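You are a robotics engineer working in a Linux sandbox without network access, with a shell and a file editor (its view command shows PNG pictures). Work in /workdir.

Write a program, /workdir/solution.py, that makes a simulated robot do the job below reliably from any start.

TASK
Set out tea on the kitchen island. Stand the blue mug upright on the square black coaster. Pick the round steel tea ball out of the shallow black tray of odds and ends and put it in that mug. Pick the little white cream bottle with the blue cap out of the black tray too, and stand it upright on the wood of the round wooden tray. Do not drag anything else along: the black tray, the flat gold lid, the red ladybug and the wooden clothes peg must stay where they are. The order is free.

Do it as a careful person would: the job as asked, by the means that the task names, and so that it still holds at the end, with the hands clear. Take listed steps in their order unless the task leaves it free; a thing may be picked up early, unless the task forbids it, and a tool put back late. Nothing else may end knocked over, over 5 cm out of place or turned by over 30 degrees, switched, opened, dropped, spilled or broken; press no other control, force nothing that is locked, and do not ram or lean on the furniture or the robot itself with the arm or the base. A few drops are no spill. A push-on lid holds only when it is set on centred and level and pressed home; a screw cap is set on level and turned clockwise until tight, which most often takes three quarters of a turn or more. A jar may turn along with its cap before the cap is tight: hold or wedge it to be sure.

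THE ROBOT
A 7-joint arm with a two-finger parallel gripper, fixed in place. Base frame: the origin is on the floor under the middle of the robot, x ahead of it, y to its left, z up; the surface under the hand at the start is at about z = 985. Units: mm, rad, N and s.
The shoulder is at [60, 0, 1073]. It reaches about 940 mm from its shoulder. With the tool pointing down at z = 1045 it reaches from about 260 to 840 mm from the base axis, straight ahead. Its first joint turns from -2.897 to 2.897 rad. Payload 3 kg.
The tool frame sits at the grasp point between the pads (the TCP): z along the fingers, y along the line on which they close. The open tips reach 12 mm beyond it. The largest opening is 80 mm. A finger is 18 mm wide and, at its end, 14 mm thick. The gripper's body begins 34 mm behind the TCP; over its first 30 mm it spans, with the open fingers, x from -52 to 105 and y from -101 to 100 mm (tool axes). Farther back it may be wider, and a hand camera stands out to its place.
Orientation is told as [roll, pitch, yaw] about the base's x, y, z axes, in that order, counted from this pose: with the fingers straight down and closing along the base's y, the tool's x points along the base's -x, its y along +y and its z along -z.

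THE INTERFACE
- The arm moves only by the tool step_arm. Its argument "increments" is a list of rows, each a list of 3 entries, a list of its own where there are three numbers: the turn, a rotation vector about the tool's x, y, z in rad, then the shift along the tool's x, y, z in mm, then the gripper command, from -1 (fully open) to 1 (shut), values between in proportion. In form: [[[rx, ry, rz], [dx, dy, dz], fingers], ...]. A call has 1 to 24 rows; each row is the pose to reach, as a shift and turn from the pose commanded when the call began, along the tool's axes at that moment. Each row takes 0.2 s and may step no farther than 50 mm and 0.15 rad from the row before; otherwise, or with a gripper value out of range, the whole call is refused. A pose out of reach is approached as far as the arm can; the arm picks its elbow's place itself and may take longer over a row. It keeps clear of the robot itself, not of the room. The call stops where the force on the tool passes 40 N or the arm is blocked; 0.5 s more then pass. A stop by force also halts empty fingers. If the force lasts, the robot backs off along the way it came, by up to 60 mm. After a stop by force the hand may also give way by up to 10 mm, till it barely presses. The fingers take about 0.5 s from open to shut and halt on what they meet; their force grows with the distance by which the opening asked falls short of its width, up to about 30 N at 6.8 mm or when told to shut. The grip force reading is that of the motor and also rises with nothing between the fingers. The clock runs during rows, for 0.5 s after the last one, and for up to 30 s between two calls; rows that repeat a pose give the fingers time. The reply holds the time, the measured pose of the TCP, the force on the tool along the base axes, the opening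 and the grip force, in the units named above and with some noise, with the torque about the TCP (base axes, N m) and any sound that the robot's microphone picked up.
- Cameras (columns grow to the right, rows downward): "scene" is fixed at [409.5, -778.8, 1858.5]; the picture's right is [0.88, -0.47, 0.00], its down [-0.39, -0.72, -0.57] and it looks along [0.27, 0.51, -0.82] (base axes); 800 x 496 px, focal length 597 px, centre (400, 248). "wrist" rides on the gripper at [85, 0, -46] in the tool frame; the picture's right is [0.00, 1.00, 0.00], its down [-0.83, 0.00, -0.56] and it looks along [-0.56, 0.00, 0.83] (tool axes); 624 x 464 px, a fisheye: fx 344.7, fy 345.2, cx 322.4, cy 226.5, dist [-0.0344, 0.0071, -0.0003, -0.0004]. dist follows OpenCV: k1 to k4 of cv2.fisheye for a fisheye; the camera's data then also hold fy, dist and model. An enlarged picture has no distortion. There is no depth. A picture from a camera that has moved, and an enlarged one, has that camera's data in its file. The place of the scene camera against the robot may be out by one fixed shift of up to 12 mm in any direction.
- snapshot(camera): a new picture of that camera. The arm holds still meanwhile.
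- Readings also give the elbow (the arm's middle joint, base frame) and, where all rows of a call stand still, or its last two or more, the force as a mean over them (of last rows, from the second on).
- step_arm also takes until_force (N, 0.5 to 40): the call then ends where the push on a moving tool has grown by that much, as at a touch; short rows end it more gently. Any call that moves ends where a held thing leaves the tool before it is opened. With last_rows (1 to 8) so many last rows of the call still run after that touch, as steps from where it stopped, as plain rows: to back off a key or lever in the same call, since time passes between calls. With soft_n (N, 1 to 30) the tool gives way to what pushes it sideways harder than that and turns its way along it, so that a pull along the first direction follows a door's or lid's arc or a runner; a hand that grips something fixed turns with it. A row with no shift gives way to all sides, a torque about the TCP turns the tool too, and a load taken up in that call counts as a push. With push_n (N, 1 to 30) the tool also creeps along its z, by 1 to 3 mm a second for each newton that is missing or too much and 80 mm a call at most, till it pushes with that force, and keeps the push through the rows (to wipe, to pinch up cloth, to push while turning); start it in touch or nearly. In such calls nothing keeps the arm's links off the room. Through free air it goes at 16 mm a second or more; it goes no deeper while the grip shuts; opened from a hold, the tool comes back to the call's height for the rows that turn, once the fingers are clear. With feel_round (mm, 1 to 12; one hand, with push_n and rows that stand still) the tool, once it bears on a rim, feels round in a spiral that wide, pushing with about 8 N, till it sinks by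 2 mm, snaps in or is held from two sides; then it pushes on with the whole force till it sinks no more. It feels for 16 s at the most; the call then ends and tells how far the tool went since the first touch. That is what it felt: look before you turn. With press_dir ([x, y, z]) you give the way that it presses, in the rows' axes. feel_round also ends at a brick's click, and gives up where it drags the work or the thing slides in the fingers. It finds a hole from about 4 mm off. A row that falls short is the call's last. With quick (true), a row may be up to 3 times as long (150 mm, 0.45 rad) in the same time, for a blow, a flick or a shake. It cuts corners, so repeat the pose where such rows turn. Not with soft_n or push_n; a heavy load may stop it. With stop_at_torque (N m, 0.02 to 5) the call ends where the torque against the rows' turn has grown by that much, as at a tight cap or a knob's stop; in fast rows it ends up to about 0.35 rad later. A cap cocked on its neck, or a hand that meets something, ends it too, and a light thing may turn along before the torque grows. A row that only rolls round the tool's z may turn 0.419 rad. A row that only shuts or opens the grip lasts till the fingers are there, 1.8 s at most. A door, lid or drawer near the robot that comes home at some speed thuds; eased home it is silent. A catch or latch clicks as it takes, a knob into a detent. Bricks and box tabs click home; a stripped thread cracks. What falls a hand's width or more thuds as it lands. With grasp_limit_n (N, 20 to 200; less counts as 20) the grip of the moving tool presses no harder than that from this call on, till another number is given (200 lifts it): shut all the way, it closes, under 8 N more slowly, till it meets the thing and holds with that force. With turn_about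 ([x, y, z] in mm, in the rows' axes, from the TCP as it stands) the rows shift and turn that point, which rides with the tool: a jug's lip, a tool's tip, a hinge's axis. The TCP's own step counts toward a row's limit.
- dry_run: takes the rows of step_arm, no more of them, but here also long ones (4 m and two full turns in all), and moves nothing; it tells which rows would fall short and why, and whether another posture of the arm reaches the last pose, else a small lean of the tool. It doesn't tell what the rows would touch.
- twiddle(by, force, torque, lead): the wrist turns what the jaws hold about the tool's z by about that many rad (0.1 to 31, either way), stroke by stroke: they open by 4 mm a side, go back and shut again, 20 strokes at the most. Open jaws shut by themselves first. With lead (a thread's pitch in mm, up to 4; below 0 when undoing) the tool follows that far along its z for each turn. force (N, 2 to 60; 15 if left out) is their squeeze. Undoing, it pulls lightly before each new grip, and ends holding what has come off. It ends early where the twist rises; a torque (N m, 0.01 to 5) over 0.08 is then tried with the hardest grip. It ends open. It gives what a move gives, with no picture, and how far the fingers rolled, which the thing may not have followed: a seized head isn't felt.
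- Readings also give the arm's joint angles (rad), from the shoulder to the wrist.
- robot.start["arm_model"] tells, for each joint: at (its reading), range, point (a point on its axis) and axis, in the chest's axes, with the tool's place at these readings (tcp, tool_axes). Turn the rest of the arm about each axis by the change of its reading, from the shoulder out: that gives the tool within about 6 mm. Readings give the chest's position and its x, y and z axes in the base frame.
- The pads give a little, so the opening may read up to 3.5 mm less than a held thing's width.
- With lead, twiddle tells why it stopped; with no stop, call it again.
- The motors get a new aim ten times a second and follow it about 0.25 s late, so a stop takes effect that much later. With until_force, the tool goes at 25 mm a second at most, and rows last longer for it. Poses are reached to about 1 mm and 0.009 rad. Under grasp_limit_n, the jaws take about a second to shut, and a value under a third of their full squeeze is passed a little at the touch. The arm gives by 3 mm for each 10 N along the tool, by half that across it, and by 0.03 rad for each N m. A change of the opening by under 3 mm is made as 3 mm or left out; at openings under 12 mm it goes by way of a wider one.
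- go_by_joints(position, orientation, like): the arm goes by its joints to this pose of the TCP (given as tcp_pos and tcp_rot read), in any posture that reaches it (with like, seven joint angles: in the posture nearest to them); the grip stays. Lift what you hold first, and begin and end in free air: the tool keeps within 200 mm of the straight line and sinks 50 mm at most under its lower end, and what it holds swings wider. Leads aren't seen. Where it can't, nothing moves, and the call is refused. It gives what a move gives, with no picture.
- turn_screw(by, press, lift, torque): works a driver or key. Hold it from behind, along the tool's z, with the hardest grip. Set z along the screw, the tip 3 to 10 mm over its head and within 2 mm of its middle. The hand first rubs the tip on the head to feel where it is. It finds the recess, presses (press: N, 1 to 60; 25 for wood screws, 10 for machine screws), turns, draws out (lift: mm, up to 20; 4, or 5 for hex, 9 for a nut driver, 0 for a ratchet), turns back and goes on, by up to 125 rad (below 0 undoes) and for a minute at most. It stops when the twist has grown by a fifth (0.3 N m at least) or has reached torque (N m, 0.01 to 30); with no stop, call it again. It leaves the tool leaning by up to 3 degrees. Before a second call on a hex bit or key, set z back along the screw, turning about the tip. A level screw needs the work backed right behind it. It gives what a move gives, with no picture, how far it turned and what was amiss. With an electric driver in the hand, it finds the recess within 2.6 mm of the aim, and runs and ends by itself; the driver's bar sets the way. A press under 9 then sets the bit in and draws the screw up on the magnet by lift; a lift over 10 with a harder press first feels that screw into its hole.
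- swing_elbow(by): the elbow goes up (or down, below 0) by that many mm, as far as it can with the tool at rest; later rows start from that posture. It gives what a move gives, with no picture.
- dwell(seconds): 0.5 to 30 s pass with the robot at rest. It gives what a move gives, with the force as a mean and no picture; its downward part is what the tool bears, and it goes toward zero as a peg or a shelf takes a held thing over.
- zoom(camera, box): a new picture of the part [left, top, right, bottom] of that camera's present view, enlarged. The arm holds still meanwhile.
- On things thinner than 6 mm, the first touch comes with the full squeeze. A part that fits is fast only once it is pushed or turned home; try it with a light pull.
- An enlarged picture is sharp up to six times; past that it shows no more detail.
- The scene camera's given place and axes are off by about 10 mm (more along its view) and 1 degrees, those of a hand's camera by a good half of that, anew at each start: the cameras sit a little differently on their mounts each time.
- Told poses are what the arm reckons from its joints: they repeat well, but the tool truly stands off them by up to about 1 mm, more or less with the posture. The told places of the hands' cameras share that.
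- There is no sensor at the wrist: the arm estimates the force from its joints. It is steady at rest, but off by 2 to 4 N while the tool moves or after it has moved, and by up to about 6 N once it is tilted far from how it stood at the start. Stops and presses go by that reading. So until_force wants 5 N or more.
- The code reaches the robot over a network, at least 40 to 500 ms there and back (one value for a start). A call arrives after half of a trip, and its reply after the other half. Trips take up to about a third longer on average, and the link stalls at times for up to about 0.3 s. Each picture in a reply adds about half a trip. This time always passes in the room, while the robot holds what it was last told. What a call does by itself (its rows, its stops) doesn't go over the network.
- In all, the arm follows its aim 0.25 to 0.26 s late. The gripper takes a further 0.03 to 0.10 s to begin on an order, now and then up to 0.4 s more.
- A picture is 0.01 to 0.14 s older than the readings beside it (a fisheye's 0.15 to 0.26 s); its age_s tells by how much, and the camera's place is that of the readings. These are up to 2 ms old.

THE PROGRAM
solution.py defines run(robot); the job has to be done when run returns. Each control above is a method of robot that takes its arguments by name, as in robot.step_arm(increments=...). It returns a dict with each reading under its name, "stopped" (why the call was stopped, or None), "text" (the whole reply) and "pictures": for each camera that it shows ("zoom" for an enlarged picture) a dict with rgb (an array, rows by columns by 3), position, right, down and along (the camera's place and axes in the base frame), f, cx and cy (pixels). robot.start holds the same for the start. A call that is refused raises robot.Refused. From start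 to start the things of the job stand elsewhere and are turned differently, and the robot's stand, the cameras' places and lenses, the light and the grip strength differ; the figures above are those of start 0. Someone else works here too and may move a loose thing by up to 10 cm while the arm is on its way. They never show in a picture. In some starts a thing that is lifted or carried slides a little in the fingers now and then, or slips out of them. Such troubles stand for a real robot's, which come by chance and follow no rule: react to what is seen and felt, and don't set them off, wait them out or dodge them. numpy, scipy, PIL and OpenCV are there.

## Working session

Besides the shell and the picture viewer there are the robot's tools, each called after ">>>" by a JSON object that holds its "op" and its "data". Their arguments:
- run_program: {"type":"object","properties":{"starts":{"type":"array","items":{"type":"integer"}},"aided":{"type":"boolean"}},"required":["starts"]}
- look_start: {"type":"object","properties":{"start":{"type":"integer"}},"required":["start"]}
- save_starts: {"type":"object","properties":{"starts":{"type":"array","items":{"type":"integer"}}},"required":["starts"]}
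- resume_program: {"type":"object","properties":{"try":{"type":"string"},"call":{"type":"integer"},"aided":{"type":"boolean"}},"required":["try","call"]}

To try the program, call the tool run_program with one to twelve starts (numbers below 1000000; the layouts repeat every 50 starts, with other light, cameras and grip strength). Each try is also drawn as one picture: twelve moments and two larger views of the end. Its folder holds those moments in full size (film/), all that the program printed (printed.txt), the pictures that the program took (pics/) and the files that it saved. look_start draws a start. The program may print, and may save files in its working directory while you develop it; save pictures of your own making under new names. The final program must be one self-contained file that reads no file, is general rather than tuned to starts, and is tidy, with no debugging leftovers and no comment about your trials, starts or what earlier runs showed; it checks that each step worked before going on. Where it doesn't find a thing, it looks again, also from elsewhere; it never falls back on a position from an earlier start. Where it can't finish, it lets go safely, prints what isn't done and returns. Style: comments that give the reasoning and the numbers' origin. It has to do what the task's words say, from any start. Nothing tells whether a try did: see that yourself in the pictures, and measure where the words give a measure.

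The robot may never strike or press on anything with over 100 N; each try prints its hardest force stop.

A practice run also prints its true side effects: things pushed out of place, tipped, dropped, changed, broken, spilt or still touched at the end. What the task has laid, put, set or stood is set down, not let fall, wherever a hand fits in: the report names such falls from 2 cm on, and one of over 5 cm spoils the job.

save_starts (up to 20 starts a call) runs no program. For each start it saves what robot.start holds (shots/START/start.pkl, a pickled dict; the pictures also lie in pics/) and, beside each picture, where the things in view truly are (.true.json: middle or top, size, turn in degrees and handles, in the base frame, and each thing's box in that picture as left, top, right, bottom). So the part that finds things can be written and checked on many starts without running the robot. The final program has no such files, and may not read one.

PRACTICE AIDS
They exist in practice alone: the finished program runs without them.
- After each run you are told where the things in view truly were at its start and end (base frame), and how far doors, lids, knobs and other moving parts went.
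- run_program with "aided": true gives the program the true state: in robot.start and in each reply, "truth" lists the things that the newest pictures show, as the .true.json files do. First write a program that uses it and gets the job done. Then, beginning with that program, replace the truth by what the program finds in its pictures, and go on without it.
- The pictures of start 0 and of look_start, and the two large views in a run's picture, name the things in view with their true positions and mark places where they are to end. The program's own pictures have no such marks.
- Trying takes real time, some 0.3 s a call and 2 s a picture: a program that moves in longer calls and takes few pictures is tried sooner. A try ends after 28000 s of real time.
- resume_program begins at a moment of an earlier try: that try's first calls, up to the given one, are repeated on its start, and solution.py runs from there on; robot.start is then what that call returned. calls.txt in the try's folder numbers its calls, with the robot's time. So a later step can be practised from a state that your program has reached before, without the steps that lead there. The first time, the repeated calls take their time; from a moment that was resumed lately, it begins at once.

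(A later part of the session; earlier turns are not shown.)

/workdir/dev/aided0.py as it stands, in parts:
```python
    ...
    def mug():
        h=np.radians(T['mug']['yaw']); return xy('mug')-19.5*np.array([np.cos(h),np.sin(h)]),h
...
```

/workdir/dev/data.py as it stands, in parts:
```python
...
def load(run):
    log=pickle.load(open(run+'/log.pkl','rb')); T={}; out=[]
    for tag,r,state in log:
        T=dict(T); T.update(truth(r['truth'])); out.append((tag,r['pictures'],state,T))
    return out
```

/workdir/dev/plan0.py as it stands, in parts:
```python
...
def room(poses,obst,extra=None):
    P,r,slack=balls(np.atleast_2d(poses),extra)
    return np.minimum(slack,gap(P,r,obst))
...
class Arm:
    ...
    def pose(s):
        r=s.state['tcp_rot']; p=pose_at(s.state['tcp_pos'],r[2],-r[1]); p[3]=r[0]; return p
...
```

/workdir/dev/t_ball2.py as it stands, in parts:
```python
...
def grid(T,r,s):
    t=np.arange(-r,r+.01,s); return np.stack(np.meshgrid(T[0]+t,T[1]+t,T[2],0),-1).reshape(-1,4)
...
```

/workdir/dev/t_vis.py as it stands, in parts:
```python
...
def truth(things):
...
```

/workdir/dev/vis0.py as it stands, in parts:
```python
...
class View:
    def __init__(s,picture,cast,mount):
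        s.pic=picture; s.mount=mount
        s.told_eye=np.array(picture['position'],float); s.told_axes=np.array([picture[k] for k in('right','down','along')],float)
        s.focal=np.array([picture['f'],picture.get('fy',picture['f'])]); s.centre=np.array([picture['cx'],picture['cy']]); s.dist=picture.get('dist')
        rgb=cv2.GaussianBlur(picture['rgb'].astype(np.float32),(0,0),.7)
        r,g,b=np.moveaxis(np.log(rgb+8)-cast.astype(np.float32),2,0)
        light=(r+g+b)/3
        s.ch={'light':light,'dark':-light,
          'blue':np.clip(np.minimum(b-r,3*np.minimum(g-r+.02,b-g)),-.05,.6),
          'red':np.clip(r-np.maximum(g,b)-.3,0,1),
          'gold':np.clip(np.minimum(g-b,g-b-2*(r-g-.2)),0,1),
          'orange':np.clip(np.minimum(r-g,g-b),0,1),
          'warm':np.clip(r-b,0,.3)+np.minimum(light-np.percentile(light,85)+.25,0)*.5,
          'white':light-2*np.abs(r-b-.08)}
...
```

```bash
mkdir -p /workdir/src; cd /workdir/src; cat > a_head.py <<'E'
"""Set out tea: the bottle onto the wooden tray, the tea ball into the mug, the mug onto the coaster.

The bottle goes first, because it stands in the hand's way over the ball. The ball goes in while the mug is
still on the island, because the flowers hang over the coaster. Things are found by fitting their outlines to
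the pictures, and each is looked at again just before it is touched and after it has been left.

Units are mm, rad and N, in the base frame.
A place is [x, y, z of the thing's foot, turn]. A pose of the tool is [x, y, z, roll, pitch, yaw].
"""
from collections import namedtuple

import cv2
import numpy as np
from scipy.ndimage import map_coordinates
from scipy.spatial.transform import Rotation

# The island's height is given with the task; the other measures are those of the things themselves.
ISLAND = 985.0
TRAY_FLOOR, TRAY_RIM = ISLAND + 4, ISLAND + 25
TRAY_SIZE = np.array([213.0, 122.0])        # along the inner edge of the rim
WOOD, WOOD_RADIUS = ISLAND + 31, 165.0
COASTER_SIDE, COASTER_THICKNESS = 90.0, 8.0
MUG_RADIUS, MUG_HEIGHT, MUG_FLOOR = 40.0, 92.0, 6.0
HANDLE = np.array([(52, 77), (62, 77), (70, 69), (73, 52), (70, 35), (60, 27)], float)  # (out from axis, up)
BOTTLE_RADIUS, BOTTLE_HEIGHT = 17.0, 125.0
BALL_RADIUS = 20.0

UP = np.array([0.0, 0.0, 1.0])


class Trouble(Exception):
    """A step did not go as planned; the job looks again and starts that step anew."""


def unit(v):
    return v / np.maximum(np.linalg.norm(v, axis=-1, keepdims=True), 1e-9)


def dot(a, b):
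    return (a * b).sum(-1, keepdims=True)


def wrap(angle):
    return (angle + np.pi) % (2 * np.pi) - np.pi


def heading(angle):
    return np.stack([np.cos(angle), np.sin(angle), np.zeros_like(angle)], -1)


def circle(count):
    return np.arange(count) * 2 * np.pi / count


def apart(a, b):
    """Distance in the plan view."""
    return np.linalg.norm(a[..., :2] - b[..., :2], axis=-1)


def combinations(*choices):
    return [grid.ravel() for grid in np.meshgrid(*choices, indexing="ij")]


def patch(centre, radius, step):
    """Grid points [x, y] that fill a circle."""
    ticks = step * np.arange(-int(radius / step), int(radius / step) + 1)
    points = np.stack(combinations(ticks, ticks), 1)
    return centre[:2] + points[np.hypot(*points.T) <= radius]


E
cat > b_see.py <<'E'
# ---------------------------------------------------------------------------------------------- seeing

def colour_cast(rgb):
    """The camera's tint in log colour: the commonest near-grey among the brighter, unclipped pixels."""
    pixels = cv2.GaussianBlur(rgb, (0, 0), 1.5)[::2, ::2].reshape(-1, 3).astype(float)
    pixels = pixels[pixels.max(1) < 248]
    tints = np.log(pixels[pixels.mean(1) >= np.median(pixels.mean(1))] + 8)
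    tints -= tints[:, 1:2]
    cast = np.zeros(3)
    for width in (0.1, 0.07, 0.05, 0.05):
        weights = np.exp(-0.5 * ((tints - cast) ** 2).sum(1) / width ** 2) + 1e-12
        cast = weights @ tints / weights.sum()
    return cast


class View:
    """A picture that can be read at points of the room.

    `mount` corrects the told place of the camera: a shift and a turn in the camera's own axes. All views of
    one camera share that array, so a calibration holds for earlier views too.
    """

    def __init__(self, picture, cast, mount):
        self.mount = mount
        self.told_eye = np.array(picture["position"], float)
        self.told_axes = np.array([picture[key] for key in ("right", "down", "along")], float)
        self.focal = np.array([picture["f"], picture.get("fy", picture["f"])])
        self.centre = np.array([picture["cx"], picture["cy"]])
        self.fisheye = picture.get("dist")

        # Differences of log colours don't change with the brightness; the 8 quiets the grain in the dark.
        rgb = cv2.GaussianBlur(picture["rgb"].astype(np.float32), (0, 0), 0.7)
        logs = np.log(rgb + 8) - cast.astype(np.float32)
        r, g, b = np.moveaxis(logs, 2, 0)
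        light = (r + g + b) / 3
        self.channels = {
            "light": light,
            "dark": -light,
            "blue": np.clip(np.minimum(b - r, 3 * np.minimum(g - r + 0.02, b - g)), -0.05, 0.6),
            "red": np.clip(r - np.maximum(g, b) - 0.3, 0, 1),
            "gold": np.clip(np.minimum(g - b, g - b - 2 * (r - g - 0.2)), 0, 1),
            "orange": np.clip(np.minimum(r - g, g - b), 0, 1),
            "tan": np.clip(r - b, 0, 0.3) + 0.5 * np.minimum(light - np.percentile(light, 85) + 0.25, 0),
            "white": light - 2 * np.abs(r - b - 0.08),
            "grey": np.clip((0.5 - np.ptp(logs, axis=2)) / 0.2, 0, 1),
        }
        # The direction of edges, as cosine and sine of twice its angle, so that it is the same whichever side
        # is the brighter. The square root evens out the grain, which stays under a slope of 0.15 a pixel.
        even = np.sqrt(cv2.GaussianBlur(rgb, (0, 0), 0.7))
        dx, dy = cv2.Sobel(even, -1, 1, 0) / 8, cv2.Sobel(even, -1, 0, 1) / 8
        xx, yy, xy = [cv2.GaussianBlur(part.mean(2), (0, 0), 1.2) for part in (dx * dx, dy * dy, dx * dy)]
        self.channels["edge cos"] = (xx - yy) / (xx + yy + 0.15 ** 2)
        self.channels["edge sin"] = 2 * xy / (xx + yy + 0.15 ** 2)

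    @property
    def eye(self):
        return self.told_eye + self.mount[:3] @ self.told_axes

    @property
    def axes(self):
        return Rotation.from_rotvec(self.mount[3:]).as_matrix() @ self.told_axes

    def project(self, points):
        seen = (points - self.eye) @ self.axes.T
        if self.fisheye is None:
            scale = 1 / np.maximum(seen[..., 2], 1e-3)
        else:
            off_axis = np.hypot(seen[..., 0], seen[..., 1]) + 1e-9
            angle = np.minimum(np.arctan2(off_axis, seen[..., 2]), 1.5)
            scale = angle * np.polyval([*self.fisheye[::-1], 1], angle * angle) / off_axis
        return seen[..., :2] * scale[..., None] * self.focal + self.centre

    def read(self, channel, points):
        """The channel's value where the points show; NaN outside the picture."""
        pixels = self.project(points)
        return map_coordinates(self.channels[channel], [pixels[..., 1], pixels[..., 0]], order=1, cval=np.nan)

    def shows(self, points):
        return np.isfinite(self.read("light", np.atleast_2d(points)))

    def pixel_size(self, points):
        return np.linalg.norm(points - self.eye, axis=-1, keepdims=True) / self.focal[0]

    def step_down(self, channel, points, outward, gap):
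        """By how much the channel falls across an outline, from `gap` inside it to `gap` outside."""
        return np.nan_to_num(self.read(channel, points - gap * outward) - self.read(channel, points + gap * outward))

    def edge_across(self, points, outward):
        """1 where an edge runs along the outline, -1 where one crosses it, 0 where there is none."""
        x, y = np.moveaxis(unit(self.project(points + outward) - self.project(points)), -1, 0)
        return np.nan_to_num(self.read("edge cos", points) * (x * x - y * y) + self.read("edge sin", points) * 2 * x * y)


# An outline is a function of places and the eye. It gives points on the thing's silhouette and, for each, the
# direction out of the thing, square to the line of sight.

def prism(corners, normals, low, high):
    """An upright prism shows its lower edge on the side of the eye and its upper edge on the far side."""
    def outline(places, eye):
        x, y = heading(places[..., 3:]), heading(places[..., 3:] + np.pi / 2)
        points = places[..., None, :3] + corners[:, :1] * x + corners[:, 1:2] * y
        out = normals[:, :1] * x + normals[:, 1:2] * y
        points = points + np.where(dot(eye - points, out) > 0, low, high) * UP
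        return points, unit(np.cross(np.cross(UP, out), eye - points))
    return outline


def disc(radius, low, high, count, facing=1):
    return prism(radius * heading(circle(count)), facing * heading(circle(count)), low, high)


def slab(size, low, high, count):
    along, half = np.linspace(-0.4, 0.4, count), np.full(count, 0.5)     # short of the rounded corners
    corners = np.vstack([np.c_[along, half], np.c_[along, -half], np.c_[half, along], np.c_[-half, along]])
    return prism(corners * size, np.repeat([[0, 1], [0, -1], [1, 0], [-1, 0]], count, 0), low, high)


def flanks(radius, low, high, count):
    """The two lines along which the sight grazes an upright cylinder."""
    def outline(places, eye):
        to_eye = (eye - places[..., None, :3]) * [1, 1, 0]
        cos = radius / np.maximum(np.linalg.norm(to_eye, axis=-1, keepdims=True), radius)
        sin = np.repeat([1, -1], count)[:, None] * np.sqrt(1 - cos * cos)
        out = cos * unit(to_eye) + sin * unit(np.cross(UP, to_eye))
        heights = np.where(cos < 1, np.tile(np.linspace(low, high, count), 2)[:, None], high)
        return places[..., None, :3] + radius * out + heights * UP, out
    return outline


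def sphere(radius, height, count):
    def outline(places, eye):
        centre = places[..., None, :3] + height * UP
        to_eye = unit(eye - centre)
        side = unit(np.cross([1, 0, 0], to_eye))
        out = np.cos(circle(count))[:, None] * side + np.sin(circle(count))[:, None] * np.cross(to_eye, side)
        return centre + radius * out, out
    return outline


def joined(*parts):
    def outline(places, eye):
        points, outward = zip(*[part(places, eye) for part in parts])
        return np.concatenate(points, -2), np.concatenate(outward, -2)
    return outline


# How a thing looks: its outline; the channel that marks it and the step in it that counts as a full edge; how
# far to either side of the outline that is read; the height to aim at; after what turn it looks the same (0 if
# round); and the share of a perfect match that counts as found, about midway between the thing and clutter.
Look = namedtuple("Look", "outline channel contrast gap height period enough")
LOOKS = {
    # The inner edge of the blue rim against the white inside is the one line that shows from every side.
    "mug": Look(disc(36.7, 93, 93, 32, facing=-1), "blue", 0.15, 1.7, 92, 0, 0.6),
    "bottle": Look(joined(disc(8.5, 107.7, 126.2, 16), flanks(8.5, 111, 122, 3)), "blue", 0.2, 2, 115, 0, 0.65),
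    # Polished steel has no colour of its own, so the ball is told by the direction of its edge alone.
    "ball": Look(sphere(20.5, 20.5, 32), None, None, 1.5, 20, 0, 0.55),
    "lid": Look(disc(34.8, 3.8, 5, 32), "gold", 0.2, 4, 4, 0, 0.7),
    "ladybug": Look(sphere(15, 4, 24), "red", 0.25, 4, 4, 0, 0.6),
    "tray": Look(slab(TRAY_SIZE, 22, 25, 10), "dark", 0.3, 4, 25, np.pi, 0.45),
    "coaster": Look(slab(COASTER_SIDE, 3.5, 7.7, 8), "dark", 0.5, 4, 8, np.pi / 2, 0.7),
    "wood": Look(disc(WOOD_RADIUS, 17, 31, 48), "tan", 0.12, 8, 31, 0, 0.4),
    "vase": Look(joined(flanks(40, 25, 145, 9), disc(37, 3, 160, 8)), "orange", 0.12, 8, 90, 0, 0.65),
    "candle": Look(joined(flanks(45, 20, 85, 5), disc(44, 3, 94, 16)), "white", 0.15, 6, 50, 0, 0.5),
}


def match(view, look, places):
    """How well the picture fits the thing at each of the places: 1 if its whole outline shows."""
    points, outward = look.outline(places, view.eye)
    if look.channel is None:
        grey_inside = np.nan_to_num(view.read("grey", points[..., ::4, :] - 8 * outward[..., ::4, :]))
        return view.edge_across(points, outward).mean(-1) * grey_inside.mean(-1)
    gap = np.maximum(look.gap, 1.1 * view.pixel_size(places[..., None, :3]))
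    return np.clip(view.step_down(look.channel, points, outward, gap) / look.contrast, -0.5, 1).mean(-1)


def edges(view, look, place, reach):
    """The outline, how far outside of it the picture's edge lies at each point, and how clear that edge is."""
    points, outward = look.outline(place, view.eye)
    pixel = view.pixel_size(points).mean()
    span = max(reach * look.gap, 2.5 * pixel)
    offsets, gap = np.linspace(-span, span, 25), max(pixel, span / 5)
    steps = view.step_down(look.channel, points[:, None] + offsets[:, None] * outward[:, None], outward[:, None], gap)
    top = steps.max(1)
    near_top = np.abs(offsets - offsets[steps.argmax(1), None]) <= 2 * gap
    peak = np.maximum(steps - 0.7 * top[:, None], 0) * near_top + 1e-12
    return points, outward, peak @ offsets / peak.sum(1), np.clip(top / look.contrast - 0.2, 0, 1)


def robust_fit(equations, stiffness, rest=0.0):
    """Least squares over (rows, values, weights) that lets go of outliers; `stiffness` draws it toward `rest`."""
    rows, values, clarity = [np.concatenate(part) for part in zip(*equations)]
    weights = clarity
    for _ in range(8):
        solution = np.linalg.solve(rows.T @ (rows * weights[:, None]) + np.diag(stiffness),
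                                   rows.T @ (weights * values) + stiffness * rest)
        misfit = np.abs(values - rows @ solution)
        weights = clarity / (1 + (misfit / max(2.5 * np.median(misfit), 0.2)) ** 2) ** 2
    return solution


def sharpen(views, look, place):
    """Bring a place from the search grid to a fraction of a pixel."""
    place = place.copy()
    if look.channel is None:        # the middle of the match's plateau
        near = patch(place, 4, 0.5)
        fits = sum(match(view, look, np.c_[near, np.tile(place[2:], (len(near), 1))]) for view in views)
        place[:2] = np.average(near, 0, np.exp(20 * (fits - fits.max()) / len(views)))
        return place
    for reach in (2, 1.2, 1):
        equations = []
        for view in views:
            points, outward, offset, clarity = edges(view, look, place, reach)
            turning = np.cross(points - place[:3], outward)[:, 2] * (look.period > 0)
            equations.append((np.c_[outward[:, :2], turning], offset, clarity))
        place[[0, 1, 3]] += robust_fit(equations, np.full(3, 0.05))
    return place


def find(views, name, around, radius, level, enough=None):
    """The named thing's place within `radius` of `around`, or None. `level` is the height of its foot, or a
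    function that gives it for points [x, y]."""
    look = LOOKS[name]
    points = patch(around, radius, 1.2 * look.gap)
    points = np.c_[points, level(points) if callable(level) else np.full(len(points), level)]
    points = points[np.any([view.shows(points + look.height * UP) for view in views], 0)]
    if not len(points):
        return None
    turns = np.arange(0, look.period, np.radians(5)) if look.period else [0.0]
    places = np.c_[np.repeat(points, len(turns), 0), np.tile(turns, len(points))]
    batches = np.array_split(places, len(places) // 2000 + 1)
    best = places[np.concatenate([sum(match(view, look, batch) for view in views) for batch in batches]).argmax()]
    views = [view for view in views if view.shows(best[:3] + look.height * UP)[0]]
    place = sharpen(views, look, best)
    score = np.mean([match(view, look, place) for view in views])
    return place if score >= (enough or look.enough) else None


def calibrate(views, places):
    """Find how the hand camera really sits on its mount, and correct the views and the rough `places`.

    Things of known height must show at one place from all sides. The task gives the mount's error as some
    5 mm, more along the view, and half a degree; that is the prior.
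    """
    mount, count = views[0].mount, 2 * len(places)
    stiffness = np.r_[0.3 / np.array([4, 4, 9, 0.008, 0.008, 0.008]) ** 2, np.full(count, 1e-4)]
    for radius in (40, 12, 5):
        equations = []
        for index, (name, place) in enumerate(places.items()):
            for view in views:
                seen = find([view], name, place, radius, place[2])
                if seen is not None:
                    points, outward, offset, clarity = edges(view, LOOKS[name], seen, 1)
                    rows = np.c_[-outward @ view.axes.T, np.cross(points - view.eye, outward) @ view.axes.T,
                                 np.zeros((len(points), count))]
                    rows[:, 6 + 2 * index:8 + 2 * index] = outward[:, :2]
                    equations.append((rows, offset + outward @ (seen - place)[:3], clarity))
        if len(equations) < 5:      # two numbers a sighting, against the mount's six and two things' places
            raise Trouble("too few things in sight to calibrate the hand camera")
        change = robust_fit(equations, stiffness, np.r_[-mount, np.zeros(count)])
        mount += change[:6]
        for place, shift in zip(places.values(), change[6:].reshape(-1, 2)):
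            place[:2] += shift


def handle_direction(views, mug):
    """Where the handle points, or None if it doesn't show. Only sight lines that miss the mug's body count."""
    angles = circle(120)
    points = mug[:3] + HANDLE[:, :1] * heading(angles)[:, None] + HANDLE[:, 1:] * UP
    votes = np.zeros(len(angles))
    for view in views:
        beside = np.ones(points.shape[:2], bool)
        for z in mug[2] + np.linspace(0, MUG_HEIGHT, 12):
            crossing = view.eye + (points - view.eye) * (z - view.eye[2]) / (points[..., 2:] - view.eye[2])
            beside &= apart(crossing, mug) > MUG_RADIUS + 3
        blue = np.clip(view.read("blue", points) / 0.12 - 1, -1, 1)
        votes += (np.nan_to_num(blue) * beside).sum(1)
    votes = sum(np.roll(votes, shift) for shift in (-1, 0, 1)) / 3       # the handle is some 9 degrees wide
    return angles[votes.argmax()] if votes.max() >= 2 else None


E
cd /workdir/dev; cat > t_first.py <<'E'
import sys,pickle,json,time; sys.path.insert(0,'/workdir/dev')
from t_vis import truth
exec(open('/workdir/src/a_head.py').read()+open('/workdir/src/b_see.py').read())
for s in range(20):
    st=pickle.load(open(f'/workdir/shots/{s}/start.pkl','rb')); T=truth(json.load(open(f'/workdir/shots/{s}/pics/000_scene.true.json'))['things']); out='%2d '%s; t0=time.time()
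    for cam in('scene','wrist'):
        pic=st['pictures'][cam]; v=View(pic,colour_cast(pic['rgb']),np.zeros(6))
        for n,z in(('lid',989),('vase',1016),('mug',985)):
            q=find([v],n,np.array([60.,0]),1050,z,.01); d=apart(q,T[n])
            out+='%s %4.0f %.2f%s|'%(n,d,match(v,LOOKS[n],q),'*' if d>50 else ' ')
    print(out,round(time.time()-t0,1))
E
python t_first.py
```

```text
 0 lid   10 0.98 |vase   11 0.91 |mug   10 1.00 |lid    5 1.00 |vase   33 1.00 |mug   12 0.60 | 5.6
 1 lid   36 1.00 |vase   29 0.94 |mug   16 1.00 |lid    8 0.99 |vase    7 0.90 |mug  556 0.25*| 7.6
 2 lid   14 1.00 |vase   22 0.96 |mug   15 0.95 |lid   20 1.00 |vase    9 0.86 |mug   26 0.51 | 9.5
 3 lid    6 1.00 |vase    9 0.99 |mug    5 1.00 |lid 1044 0.65*|vase  588 0.74*|mug   16 0.84 | 6.6
 4 lid    5 1.00 |vase    5 0.96 |mug    7 1.00 |lid    6 0.93 |vase  462 0.66*|mug    6 0.96 | 6.7Traceback (most recent call last):
  File "/workdir/dev/t_first.py", line 9, in <module>
    q=find([v],n,np.array([60.,0]),1050,z,.01); d=apart(q,T[n])
                                                  ~~~~~^^^^^^^^
  File "<string>", line 57, in apart
TypeError: 'NoneType' object is not subscriptable
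```

```bash
cd /workdir/dev; sed -i 's/1050,z,.01)/1050,z,-9)/; s/for s in range(20)/for s in range(5,20)/' t_first.py; python t_first.py
```

```text
 5 lid   37 1.00 |vase   36 0.93 |mug   29 1.00 |lid    8 1.00 |vase  485 -0.09*|mug   20 0.55 | 8.6
 6 lid   30 1.00 |vase   24 0.85 |mug   31 0.87 |lid  901 0.56*|vase  469 0.14*|mug    8 0.80 | 11.0
 7 lid   12 1.00 |vase   14 0.99 |mug   13 1.00 |lid  624 0.36*|vase    2 0.65 |mug    6 0.91 | 5.6
 8 lid   23 1.00 |vase   17 0.91 |mug   12 0.99 |lid    5 1.00 |vase   12 0.74 |mug   17 0.98 | 10.3
 9 lid   11 1.00 |vase   16 0.91 |mug   13 1.00 |lid    6 0.99 |vase  388 0.76*|mug   42 0.32 | 8.1
10 lid   12 0.98 |vase   10 1.00 |mug    5 1.00 |lid    3 0.96 |vase 1209 0.43*|mug    6 0.56 | 6.7
11 lid   35 0.90 |vase   20 0.90 |mug   34 0.90 |lid    2 0.97 |vase    6 0.69 |mug    5 0.39 | 10.3
12 lid   12 1.00 |vase   20 0.94 |mug   13 1.00 |lid    6 0.88 |vase    6 0.98 |mug   10 0.89 | 6.9
13 lid    3 1.00 |vase   15 1.00 |mug    5 0.91 |lid    2 0.98 |vase   89 0.53*|mug    6 0.90 | 8.6
14 lid    8 1.00 |vase   16 0.79 |mug    8 0.86 |lid    4 0.83 |vase    9 0.73 |mug    5 0.94 | 10.3
15 lid   17 0.94 |vase   17 0.90 |mug   15 1.00 |lid    3 0.91 |vase  412 0.66*|mug    8 0.77 | 8.3
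16 lid    9 0.91 |vase   21 0.93 |mug   24 0.99 |lid   13 0.85 |vase  627 0.76*|mug    9 1.00 | 11.1
17 lid   24 1.00 |vase   32 0.98 |mug   15 0.91 |lid    6 0.58 |vase    2 0.79 |mug    6 0.88 | 8.5
18 lid   25 1.00 |vase   22 0.90 |mug   28 0.86 |lid    1 0.88 |vase    8 0.92 |mug   20 0.90 | 8.2
19 lid 1095 0.84*|vase   27 0.91 |mug   20 1.00 |lid   15 1.00 |vase   12 0.97 |mug   15 0.99 | 10.6
```

```bash
cd /workdir/src; python - <<'E'
s=open('b_see.py').read()
a=s.index('# How a thing looks'); b=s.index('def edges(')
s=s[:a]+'''# How a thing looks: its outline; the channel that marks it and the step in it that counts as a full edge; how
# far to either side of the outline that is read; the height to aim at; the share of a perfect match that counts
# as found, about midway between the thing and clutter; the turn after which it looks the same (0 if round);
# and what it must show well inside its outline (channel, value, how far in).
Look = namedtuple("Look", "outline channel contrast gap height enough period fill", defaults=(0, None))
LOOKS = {
    # The inner edge of the blue rim against the white inside is the one line that shows from every side.
    "mug": Look(disc(36.7, 93, 93, 32, facing=-1), "blue", 0.15, 1.7, 92, 0.6),
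    "bottle": Look(joined(disc(8.5, 107.7, 126.2, 16), flanks(8.5, 111, 122, 3)), "blue", 0.2, 2, 115, 0.65),
    # Polished steel has no colour of its own, so the ball is told by the direction of its edge.
    "ball": Look(sphere(20.5, 20.5, 32), None, None, 1.5, 20, 0.55, fill=("grey", 1, 8)),
    "lid": Look(disc(34.8, 3.8, 5, 32), "gold", 0.2, 4, 4, 0.7, fill=("gold", 0.3, 12)),
    "ladybug": Look(sphere(15, 4, 24), "red", 0.25, 4, 4, 0.6),
    "tray": Look(slab(TRAY_SIZE, 22, 25, 10), "dark", 0.3, 4, 25, 0.45, period=np.pi),
    "coaster": Look(slab(COASTER_SIDE, 3.5, 7.7, 8), "dark", 0.5, 4, 8, 0.7, period=np.pi / 2),
    "wood": Look(disc(WOOD_RADIUS, 17, 31, 48), "tan", 0.12, 8, 31, 0.4),
    "vase": Look(joined(flanks(40, 25, 145, 9), disc(37, 3, 160, 8)), "orange", 0.12, 8, 90, 0.65,
                 fill=("orange", 0.3, 25)),
    "candle": Look(joined(flanks(45, 20, 85, 5), disc(44, 3, 94, 16)), "white", 0.15, 6, 50, 0.5),
}


def match(view, look, places):
    """How well the picture fits the thing at each of the places: 1 if its whole outline shows."""
    points, outward = look.outline(places, view.eye)
    if look.channel is None:
        fit = view.edge_across(points, outward).mean(-1)
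    else:
        gap = np.maximum(look.gap, 1.1 * view.pixel_size(places[..., None, :3]))
        fit = np.clip(view.step_down(look.channel, points, outward, gap) / look.contrast, -0.5, 1).mean(-1)
    if look.fill:
        channel, value, depth = look.fill
        inside = view.read(channel, points[..., ::3, :] - depth * outward[..., ::3, :])
        fit = fit * np.nan_to_num(np.minimum(inside / value, 1), nan=1).mean(-1)
    return fit


'''+s[b:]
open('b_see.py','w').write(s)
E
cd ../dev; cat > t_first.py <<'E'
import sys,pickle,json,time; sys.path.insert(0,'/workdir/dev')
from t_vis import truth
exec(open('/workdir/src/a_head.py').read()+open('/workdir/src/b_see.py').read())
for s in range(20):
    st=pickle.load(open(f'/workdir/shots/{s}/start.pkl','rb')); T=truth(json.load(open(f'/workdir/shots/{s}/pics/000_scene.true.json'))['things']); out='%2d '%s; t0=time.time()
    for cam in('scene','wrist'):
        pic=st['pictures'][cam]; v=View(pic,colour_cast(pic['rgb']),np.zeros(6))
        for n,z in(('lid',989),('vase',1016)):
            q=find([v],n,np.array([60.,0]),1050,z,-9); d=apart(q,T[n])
            out+='%s %4.0f %.2f%s %.2f|'%(n,d,match(v,LOOKS[n],q),'*' if d>50 else ' ',v.read(LOOKS[n].channel,q[None,:3]+LOOKS[n].height*UP)[0])
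    print(out,[int(apart(T[n],np.array(st['tcp_pos']))) for n in('lid','vase','mug')])
E
python t_first.py
```

```text
 0 lid   10 0.91  0.49|vase   11 0.77  0.22|lid    5 1.00  0.52|vase   33 1.00  0.26| [42, 509, 353]
 1 lid   36 1.00  0.47|vase   29 0.94  0.35|lid    8 0.99  0.43|vase    7 0.88  0.34| [270, 384, 673]
 2 lid   14 0.98  0.48|vase   22 0.87  0.27|lid   20 0.95  0.45|vase    9 0.74  0.28| [321, 217, 343]
 3 lid    6 1.00  0.45|vase    9 0.97  0.32|lid 1044 0.61* 0.42|vase 1425 0.49* 0.28| [152, 583, 410]
 4 lid    5 0.96  0.51|vase    5 0.90  0.25|lid    6 0.80  0.40|vase    2 0.37  0.12| [117, 404, 481]
 5 lid   37 1.00  0.46|vase   36 0.84  0.27|lid    8 0.96  0.50|vase    2 0.42  0.28| [281, 434, 650]
 6 lid   30 1.00  0.46|vase   24 0.65  0.32|lid  901 0.53* 0.46|vase 1301 0.28* 0.24| [153, 514, 217]
 7 lid   12 1.00  0.50|vase   14 0.99  0.32|lid  624 0.29* 0.23|vase    2 0.65  0.29| [152, 411, 146]
 8 lid   23 1.00  0.47|vase   17 0.91  0.38|lid    5 1.00  0.53|vase   12 0.68  0.36| [365, 448, 595]
 9 lid   11 0.87  0.36|vase   16 0.91  0.35|lid    6 0.82  0.26|vase 1151 0.53* 0.26| [106, 384, 492]
10 lid   12 0.86  0.41|vase   10 0.98  0.30|lid    4 0.88  0.22|vase 1290 0.51* 0.29| [254, 718, 571]
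11 lid  466 0.87* 0.45|vase   20 0.90  0.37|lid    2 0.97  0.45|vase    6 0.67  0.25| [73, 447, 355]
12 lid   12 0.96  0.43|vase   20 0.93  0.36|lid    6 0.88  0.34|vase    6 0.97  0.35| [127, 348, 413]
13 lid    3 0.95  0.47|vase   15 0.90  0.23|lid    2 0.93  0.39|vase   89 0.49* 0.29| [478, 296, 635]
14 lid    8 0.93  0.48|vase   84 0.72* 0.23|lid    4 0.73  0.09|vase    9 0.73  0.32| [106, 467, 400]
15 lid   17 0.91  0.43|vase   17 0.89  0.32|lid    3 0.68  0.39|vase 1306 0.19* 0.28| [96, 416, 303]
16 lid 1018 0.79* 0.76|vase   21 0.90  0.36|lid   13 0.83  0.44|vase  632 0.21* nan| [368, 548, 129]
17 lid   24 0.99  0.46|vase   32 0.92  0.30|lid    6 0.45  0.00|vase    2 0.73  0.24| [72, 492, 406]
18 lid   25 1.00  0.43|vase   22 0.84  0.38|lid    1 0.88  0.33|vase    8 0.89  0.29| [51, 456, 430]
19 lid 1095 0.84* 0.64|vase   27 0.79  0.28|lid   15 1.00  0.45|vase   12 0.95  0.28| [99, 378, 456]
```

```bash
cd /workdir/src; sed -i 's/fill=("gold", 0.3, 12)/fill=("grey", 1, -8)/; s/fill=("orange", 0.3, 25)/fill=("orange", 0.2, 25)/; s/and what it must show well inside its outline (channel, value, how far in)/and what must show beside the outline (channel, value, how far inside it; outside if below 0)/' b_see.py; cd ../dev; python t_first.py
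```

```text
 0 lid   10 0.98  0.49|vase   11 0.87  0.22|lid    5 1.00  0.52|vase   33 1.00  0.26| [42, 509, 353]
 1 lid   36 1.00  0.47|vase   29 0.94  0.35|lid    8 0.99  0.43|vase    7 0.90  0.34| [270, 384, 673]
 2 lid   14 1.00  0.48|vase   22 0.96  0.27|lid   20 1.00  0.45|vase    9 0.86  0.28| [321, 217, 343]
 3 lid    6 1.00  0.45|vase    9 0.99  0.32|lid 1044 0.49* 0.42|vase 1425 0.56* 0.28| [152, 583, 410]
 4 lid    5 1.00  0.51|vase    5 0.96  0.25|lid    6 0.93  0.40|vase    2 0.46  0.12| [117, 404, 481]
 5 lid   37 1.00  0.46|vase   36 0.92  0.27|lid    8 1.00  0.50|vase    2 0.50  0.28| [281, 434, 650]
 6 lid   30 1.00  0.46|vase   24 0.66  0.32|lid  647 0.45* 0.19|vase 1306 0.34* 0.24| [153, 514, 217]
 7 lid   12 1.00  0.50|vase   14 0.99  0.32|lid  721 0.36* 0.22|vase    2 0.65  0.29| [152, 411, 146]
 8 lid   23 1.00  0.47|vase   17 0.91  0.38|lid    5 1.00  0.53|vase   12 0.69  0.36| [365, 448, 595]
 9 lid   11 1.00  0.36|vase   16 0.91  0.35|lid    6 0.99  0.26|vase 1151 0.57* 0.26| [106, 384, 492]
10 lid   12 0.98  0.41|vase   10 1.00  0.30|lid    3 0.93  0.23|vase 1290 0.52* 0.29| [254, 718, 571]
11 lid   35 0.90  0.41|vase   20 0.90  0.37|lid    2 0.97  0.45|vase    6 0.69  0.25| [73, 447, 355]
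12 lid   12 1.00  0.43|vase   20 0.94  0.36|lid    6 0.88  0.34|vase    6 0.98  0.35| [127, 348, 413]
13 lid    3 1.00  0.47|vase   15 1.00  0.23|lid    2 0.98  0.39|vase   89 0.53* 0.29| [478, 296, 635]
14 lid    8 1.00  0.48|vase   84 0.77* 0.23|lid    4 0.82  0.09|vase    9 0.73  0.32| [106, 467, 400]
15 lid   17 0.94  0.43|vase   17 0.90  0.32|lid    3 0.91  0.39|vase  474 0.00* 0.00| [96, 416, 303]
16 lid    9 0.91  0.33|vase   21 0.93  0.36|lid   13 0.85  0.44|vase  632 0.22* nan| [368, 548, 129]
17 lid   24 1.00  0.46|vase   32 0.98  0.30|lid    6 0.58  0.00|vase    2 0.79  0.24| [72, 492, 406]
18 lid   25 1.00  0.43|vase   22 0.90  0.38|lid    1 0.88  0.33|vase    8 0.92  0.29| [51, 456, 430]
19 lid   19 0.81  0.45|vase   27 0.90  0.28|lid   15 1.00  0.45|vase   12 0.97  0.28| [99, 378, 456]
```

```bash
cd /workdir/src; cat > c_move.py <<'E'
# ---------------------------------------------------------------------------------------------- the arm

# From the task's description of the robot and the joint axes of its arm model.
SHOULDER = np.array([60.0, 0.0, 1073.0])
UPPER_ARM, FOREARM, FOREARM_CRANK = 326.6, 392.8, 0.212
WRIST_BACK, WRIST_SIDE = 207.4, 88.0        # from the TCP back along the tool, then across to the wrist joint
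CAMERA = np.array([85.0, 0.0, -46.0])
YAWS = circle(36)

# Balls (x, y, z, radius) in the tool frame that cover the gripper's body, its camera and the wrist.
HAND = np.array([(0, y, -52, 18) for y in np.linspace(-84, 84, 11)]
                + [(x, y, z, 20) for x in (-11, 11) for z in (-76, -98) for y in np.linspace(-82, 82, 7)]
                + [(-41, 0, -54, 18), (-41, 0, -70, 18), (93, 0, -64, 26), (55, 0, -88, 16), (0, 75, -125, 18),
                   (-42, -42, -135, 32), (-60, -60, -135, 24)]
                + [(0, 0, z, 50) for z in (-135, -175, -215, -240)], float)
NOTHING = np.zeros((0, 4))


def fingers(opening):
    """Balls that cover the tips (18 x 14 mm, to 12 mm beyond the TCP) and the knuckles above them."""
    tip = [(x, opening / 2 + y, 9, 3) for x in (-6.5, 0, 6.5) for y in (2.5, 12)] + [(0, opening / 2 + 16, -16, 11)]
    return np.vstack([tip, np.array(tip) * [1, -1, 1, 1]])


def tool_axes(poses):
    return Rotation.from_euler("xyz", poses[..., 3:]).as_matrix() @ np.diag([-1.0, 1.0, -1.0])


def pose_at(point, yaw, lean=0.0, roll=0.0):
    """Poses whose fingers lean toward the direction `yaw`, away from the camera.

    The yaw is unwrapped round the middle of the last joint's range, 45 degrees past the way the arm points,
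    so that a plain blend of two poses never winds that joint through its stop.
    """
    x, y, z, yaw, lean, roll = np.broadcast_arrays(*np.moveaxis(np.asarray(point, float), -1, 0), yaw, lean, roll)
    middle = np.arctan2(y, x - SHOULDER[0]) + np.pi / 4
    return np.stack([x, y, z, roll, -lean, middle + wrap(yaw - middle)], -1)


def shifted(poses, shift):
    return np.concatenate([poses[..., :3] + shift, poses[..., 3:]], -1)


def backed_off(poses, distance=20):
    """Drawn back along the fingers and raised by 40 mm."""
    return shifted(poses, 40 * UP - distance * tool_axes(poses)[..., 2])


def in_hand(balls, pose):
    """Balls given in the base frame, as they ride in the tool frame once gripped at `pose`."""
    return np.c_[(balls[:, :3] - pose[:3]) @ tool_axes(pose), balls[:, 3]]


def riding(balls, poses):
    return poses[:, None, :3] + np.einsum("nij,kj->nki", tool_axes(poses), balls[:, :3])


def arm_shape(poses):
    """Balls along the arm in its elbow-up posture (centres, radii), and how far it is from its limits (mm)."""
    axes = tool_axes(poses)
    along = axes[:, :, 2]
    hub = poses[:, :3] - WRIST_BACK * along
    forearm = unit(hub - SHOULDER)
    for _ in range(4):      # the wrist's offset and the forearm's direction depend on each other
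        link = unit(forearm - dot(forearm, along) * along)
        wrist = hub - WRIST_SIDE * link
        span, out = np.linalg.norm(wrist - SHOULDER, axis=1, keepdims=True), unit(wrist - SHOULDER)
        up = unit(UP - out[:, 2:] * out)
        drop = np.arccos(np.clip((span ** 2 + FOREARM ** 2 - UPPER_ARM ** 2) / (2 * span * FOREARM), -1, 1))
        forearm = np.cos(drop + FOREARM_CRANK) * out - np.sin(drop + FOREARM_CRANK) * up
    elbow = wrist - FOREARM * (np.cos(drop) * out - np.sin(drop) * up)
    bend = np.arccos(np.clip(dot(forearm, along), -1, 1))
    twist = wrap(np.arctan2(dot(link, axes[:, :, 1]), -dot(link, axes[:, :, 0])) + np.pi / 4)
    # The stretched arm spans 719 mm. Near the last two joints' stops, or with a straight wrist, the robot would
    # swing its elbow down toward the island. A hundredth of a radian counts as a millimetre.
    slack = np.min([2 * (714 - span), span - 260, 100 * (bend - 0.25), 100 * (2.9 - bend),
                    100 * (2.62 - np.abs(twist))], 0)[:, 0]
    left = unit(np.cross(forearm, along))
    centres = np.stack([wrist, wrist + 85 * left, wrist + 85 * left - 80 * forearm,
                        wrist + 60 * left - 160 * forearm, wrist - 240 * forearm, elbow], 1)
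    return centres, np.array([58, 48, 45, 50, 60, 80]), slack


def clearance(centres, radii, obstacles):
    """The least gap between sets of balls and upright cylinders (x, y, radius, bottom, top)."""
    least = np.full(centres.shape[:-1], np.inf)
    for x, y, radius, bottom, top in obstacles:
        across = np.hypot(centres[..., 0] - x, centres[..., 1] - y) - radius
        over = np.maximum(centres[..., 2] - top, bottom - centres[..., 2])
        gap = np.hypot(np.maximum(across, 0), np.maximum(over, 0)) + np.minimum(np.maximum(across, over), 0)
        least = np.minimum(least, gap)
    return (least - radii).min(-1)


def room(poses, obstacles, load=NOTHING):
    """The margin at each pose, in mm, to the obstacles and to the arm's limits; below 0 it can't be taken."""
    balls = np.vstack([HAND, load])
    centres, radii, slack = arm_shape(poses)
    return np.min([slack, clearance(centres, radii, obstacles),
                   clearance(riding(balls, poses), balls[:, 3], obstacles)], 0)


def rows_through(poses, step):
    """Poses along straight legs, at most `step` mm and 0.12 rad apart (a row may turn by 0.15)."""
    legs = []
    for a, b in zip(poses, poses[1:]):
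        count = int(np.ceil(max(1, np.linalg.norm((b - a)[:3]) / step, np.abs(b - a)[3:].sum() / 0.12)))
        legs.append(np.linspace(a, b, count + 1)[1:])
    return np.vstack(legs)


def route(start, goal, obstacles, load, keep_lean):
    """Corners of the lowest and straightest way that keeps 15 mm of room, or as much as its ends have."""
    wanted = min(15, room(np.array([start, goal]), obstacles, load).min() - 2)
    ways = [[start, goal]]
    detours = zip(*combinations([0, 40, 80, 130, 200, 300], [0, 60, 130, 220], [0] if keep_lean else [0, 1]))
    for rise, draw_in, straighten in sorted(detours, key=lambda d: d[0] + 0.7 * d[1] + 50 * d[2]):
        corners = np.array([start, goal])
        corners[:, 2] = corners[:, 2].max() + rise
        corners[:, :2] -= draw_in * unit(corners[:, :2] - SHOULDER[:2])
        corners[:, 3:5] *= 1 - straighten
        ways.append([start, *corners, goal])
    margins = []
    for way in ways:
        margins.append(room(rows_through(way, 15), obstacles, load).min())
        if margins[-1] >= wanted:
            return way[1:]
    if max(margins) < min(3, wanted):
        raise Trouble("no free way for the arm")
    return ways[int(np.argmax(margins))][1:]


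class Arm:
    """Moves to poses of the base frame. Rows count from the pose last commanded, which is kept as `aim`."""

    def __init__(self, robot):
        self.robot = robot
        self.opening = 80.0
        self.take(robot.start)

    def take(self, readings):
        self.readings = readings
        roll, pitch, yaw = readings["tcp_rot"]
        self.aim = self.pose = pose_at(readings["tcp_pos"], yaw, -pitch, roll)
        self.width = readings["gripper_width"]

    def send(self, rows, **options):
        """Run the rows; gives why the robot stopped, or None."""
        for first in range(0, len(rows), 24):
            part, axes = rows[first:first + 24], tool_axes(self.aim)
            turns = Rotation.from_matrix(axes.T @ tool_axes(part)).as_rotvec()
            shifts = (part[:, :3] - self.aim[:3]) @ axes
            grip = 1 - self.opening / 40
            self.take(self.robot.step_arm(
                increments=[[turn.tolist(), shift.tolist(), grip] for turn, shift in zip(turns, shifts)], **options))
            if self.readings["stopped"]:
                return self.readings["stopped"]
            miss = self.pose - part[-1]
            if np.linalg.norm(miss[:3]) > 6 or np.abs(wrap(miss[3:])).max() > 0.05:
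                raise Trouble("the arm fell short of its aim")
            self.aim = part[-1]
        return None

    def move(self, *goals, step=40):
        """Move through free air. The last pose is repeated, as the arm and its pictures lag by 0.25 s each."""
        stopped = self.send(rows_through([self.aim, *goals, goals[-1]], step))
        if stopped:
            raise Trouble(f"the arm was stopped: {stopped}")

    def feel(self, goal, force):
        """Move slowly toward the goal; True if something was touched on the way.

        The force reading wanders by 2 to 4 N in motion, so a touch counts only if it comes again at the same
        place after the tool has drawn back a little.
        """
        touch, back = None, 3 * unit((self.aim - goal)[:3])
        for _ in range(5):
            stopped = self.send(rows_through([self.aim, goal], 3), until_force=force)
            if not stopped:
                return False
            if "left the tool" in stopped:
                raise Trouble(f"the arm was stopped: {stopped}")
            if touch is not None and np.linalg.norm(self.pose[:3] - touch) < 1.5:
                break
            touch = self.pose[:3]
            self.move(shifted(self.pose, back))
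        return True

    def grip(self, opening):
        """Set the fingers and give them the 0.6 s that they need; gives the width that they then have."""
        self.opening = opening
        self.send(np.tile(self.aim, (3, 1)))
        return self.width


E
grep -h "stopped\|until_force\|touch" /workdir/runs/008_start2/calls.txt | head -5; python - <<'E'
import pickle
log=pickle.load(open('/workdir/runs/008_start3/log.pkl','rb'))
for t,r,s in log:
    if s.get('stopped') or t in('shut','let go'): print(t,s['tcp_pos'],s['gripper_width'],s['ft_force'],s['stopped'])
E
```

```text
shut [281.7, 472.3, 1101.7] 17.6 [1.0, -0.1, -0.3] None
set [-0.4, 663.3, 1128.7] 17.6 [-1.1, -1.0, 1.4] stopped in row 11: the force on the tool changed by as much as was asked; the commanded pose now lies on the row's line, as far along as the tool got
shut [229.2, 406.0, 1015.4] 39.2 [-1.4, -0.4, -0.2] None
lift [228.8, 405.5, 1070.9] 0.0 [0.1, -0.6, -0.9] stopped in row 4: the held thing left the tool; the commanded pose is now the measured one
shut [215.4, 413.0, 1013.2] 36.1 [-0.8, -0.8, 0.6] None
in [427.7, 679.4, 1071.0] 35.8 [0.6, -1.1, 0.5] stopped in row 17: the force on the tool changed by as much as was asked; the commanded pose now lies on the row's line, as far along as the tool got
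let go [428.2, 679.4, 1073.6] 41.2 [1.8, -0.5, 2.7] None
shut [465.1, 671.7, 1064.1] 6.7 [0.2, -0.2, 0.6] None
set [161.7, 710.4, 1107.2] 6.2 [-0.5, -1.1, -2.0] stopped in row 6: the force on the tool changed by as much as was asked; the commanded pose now lies on the row's line, as far along as the tool got
```

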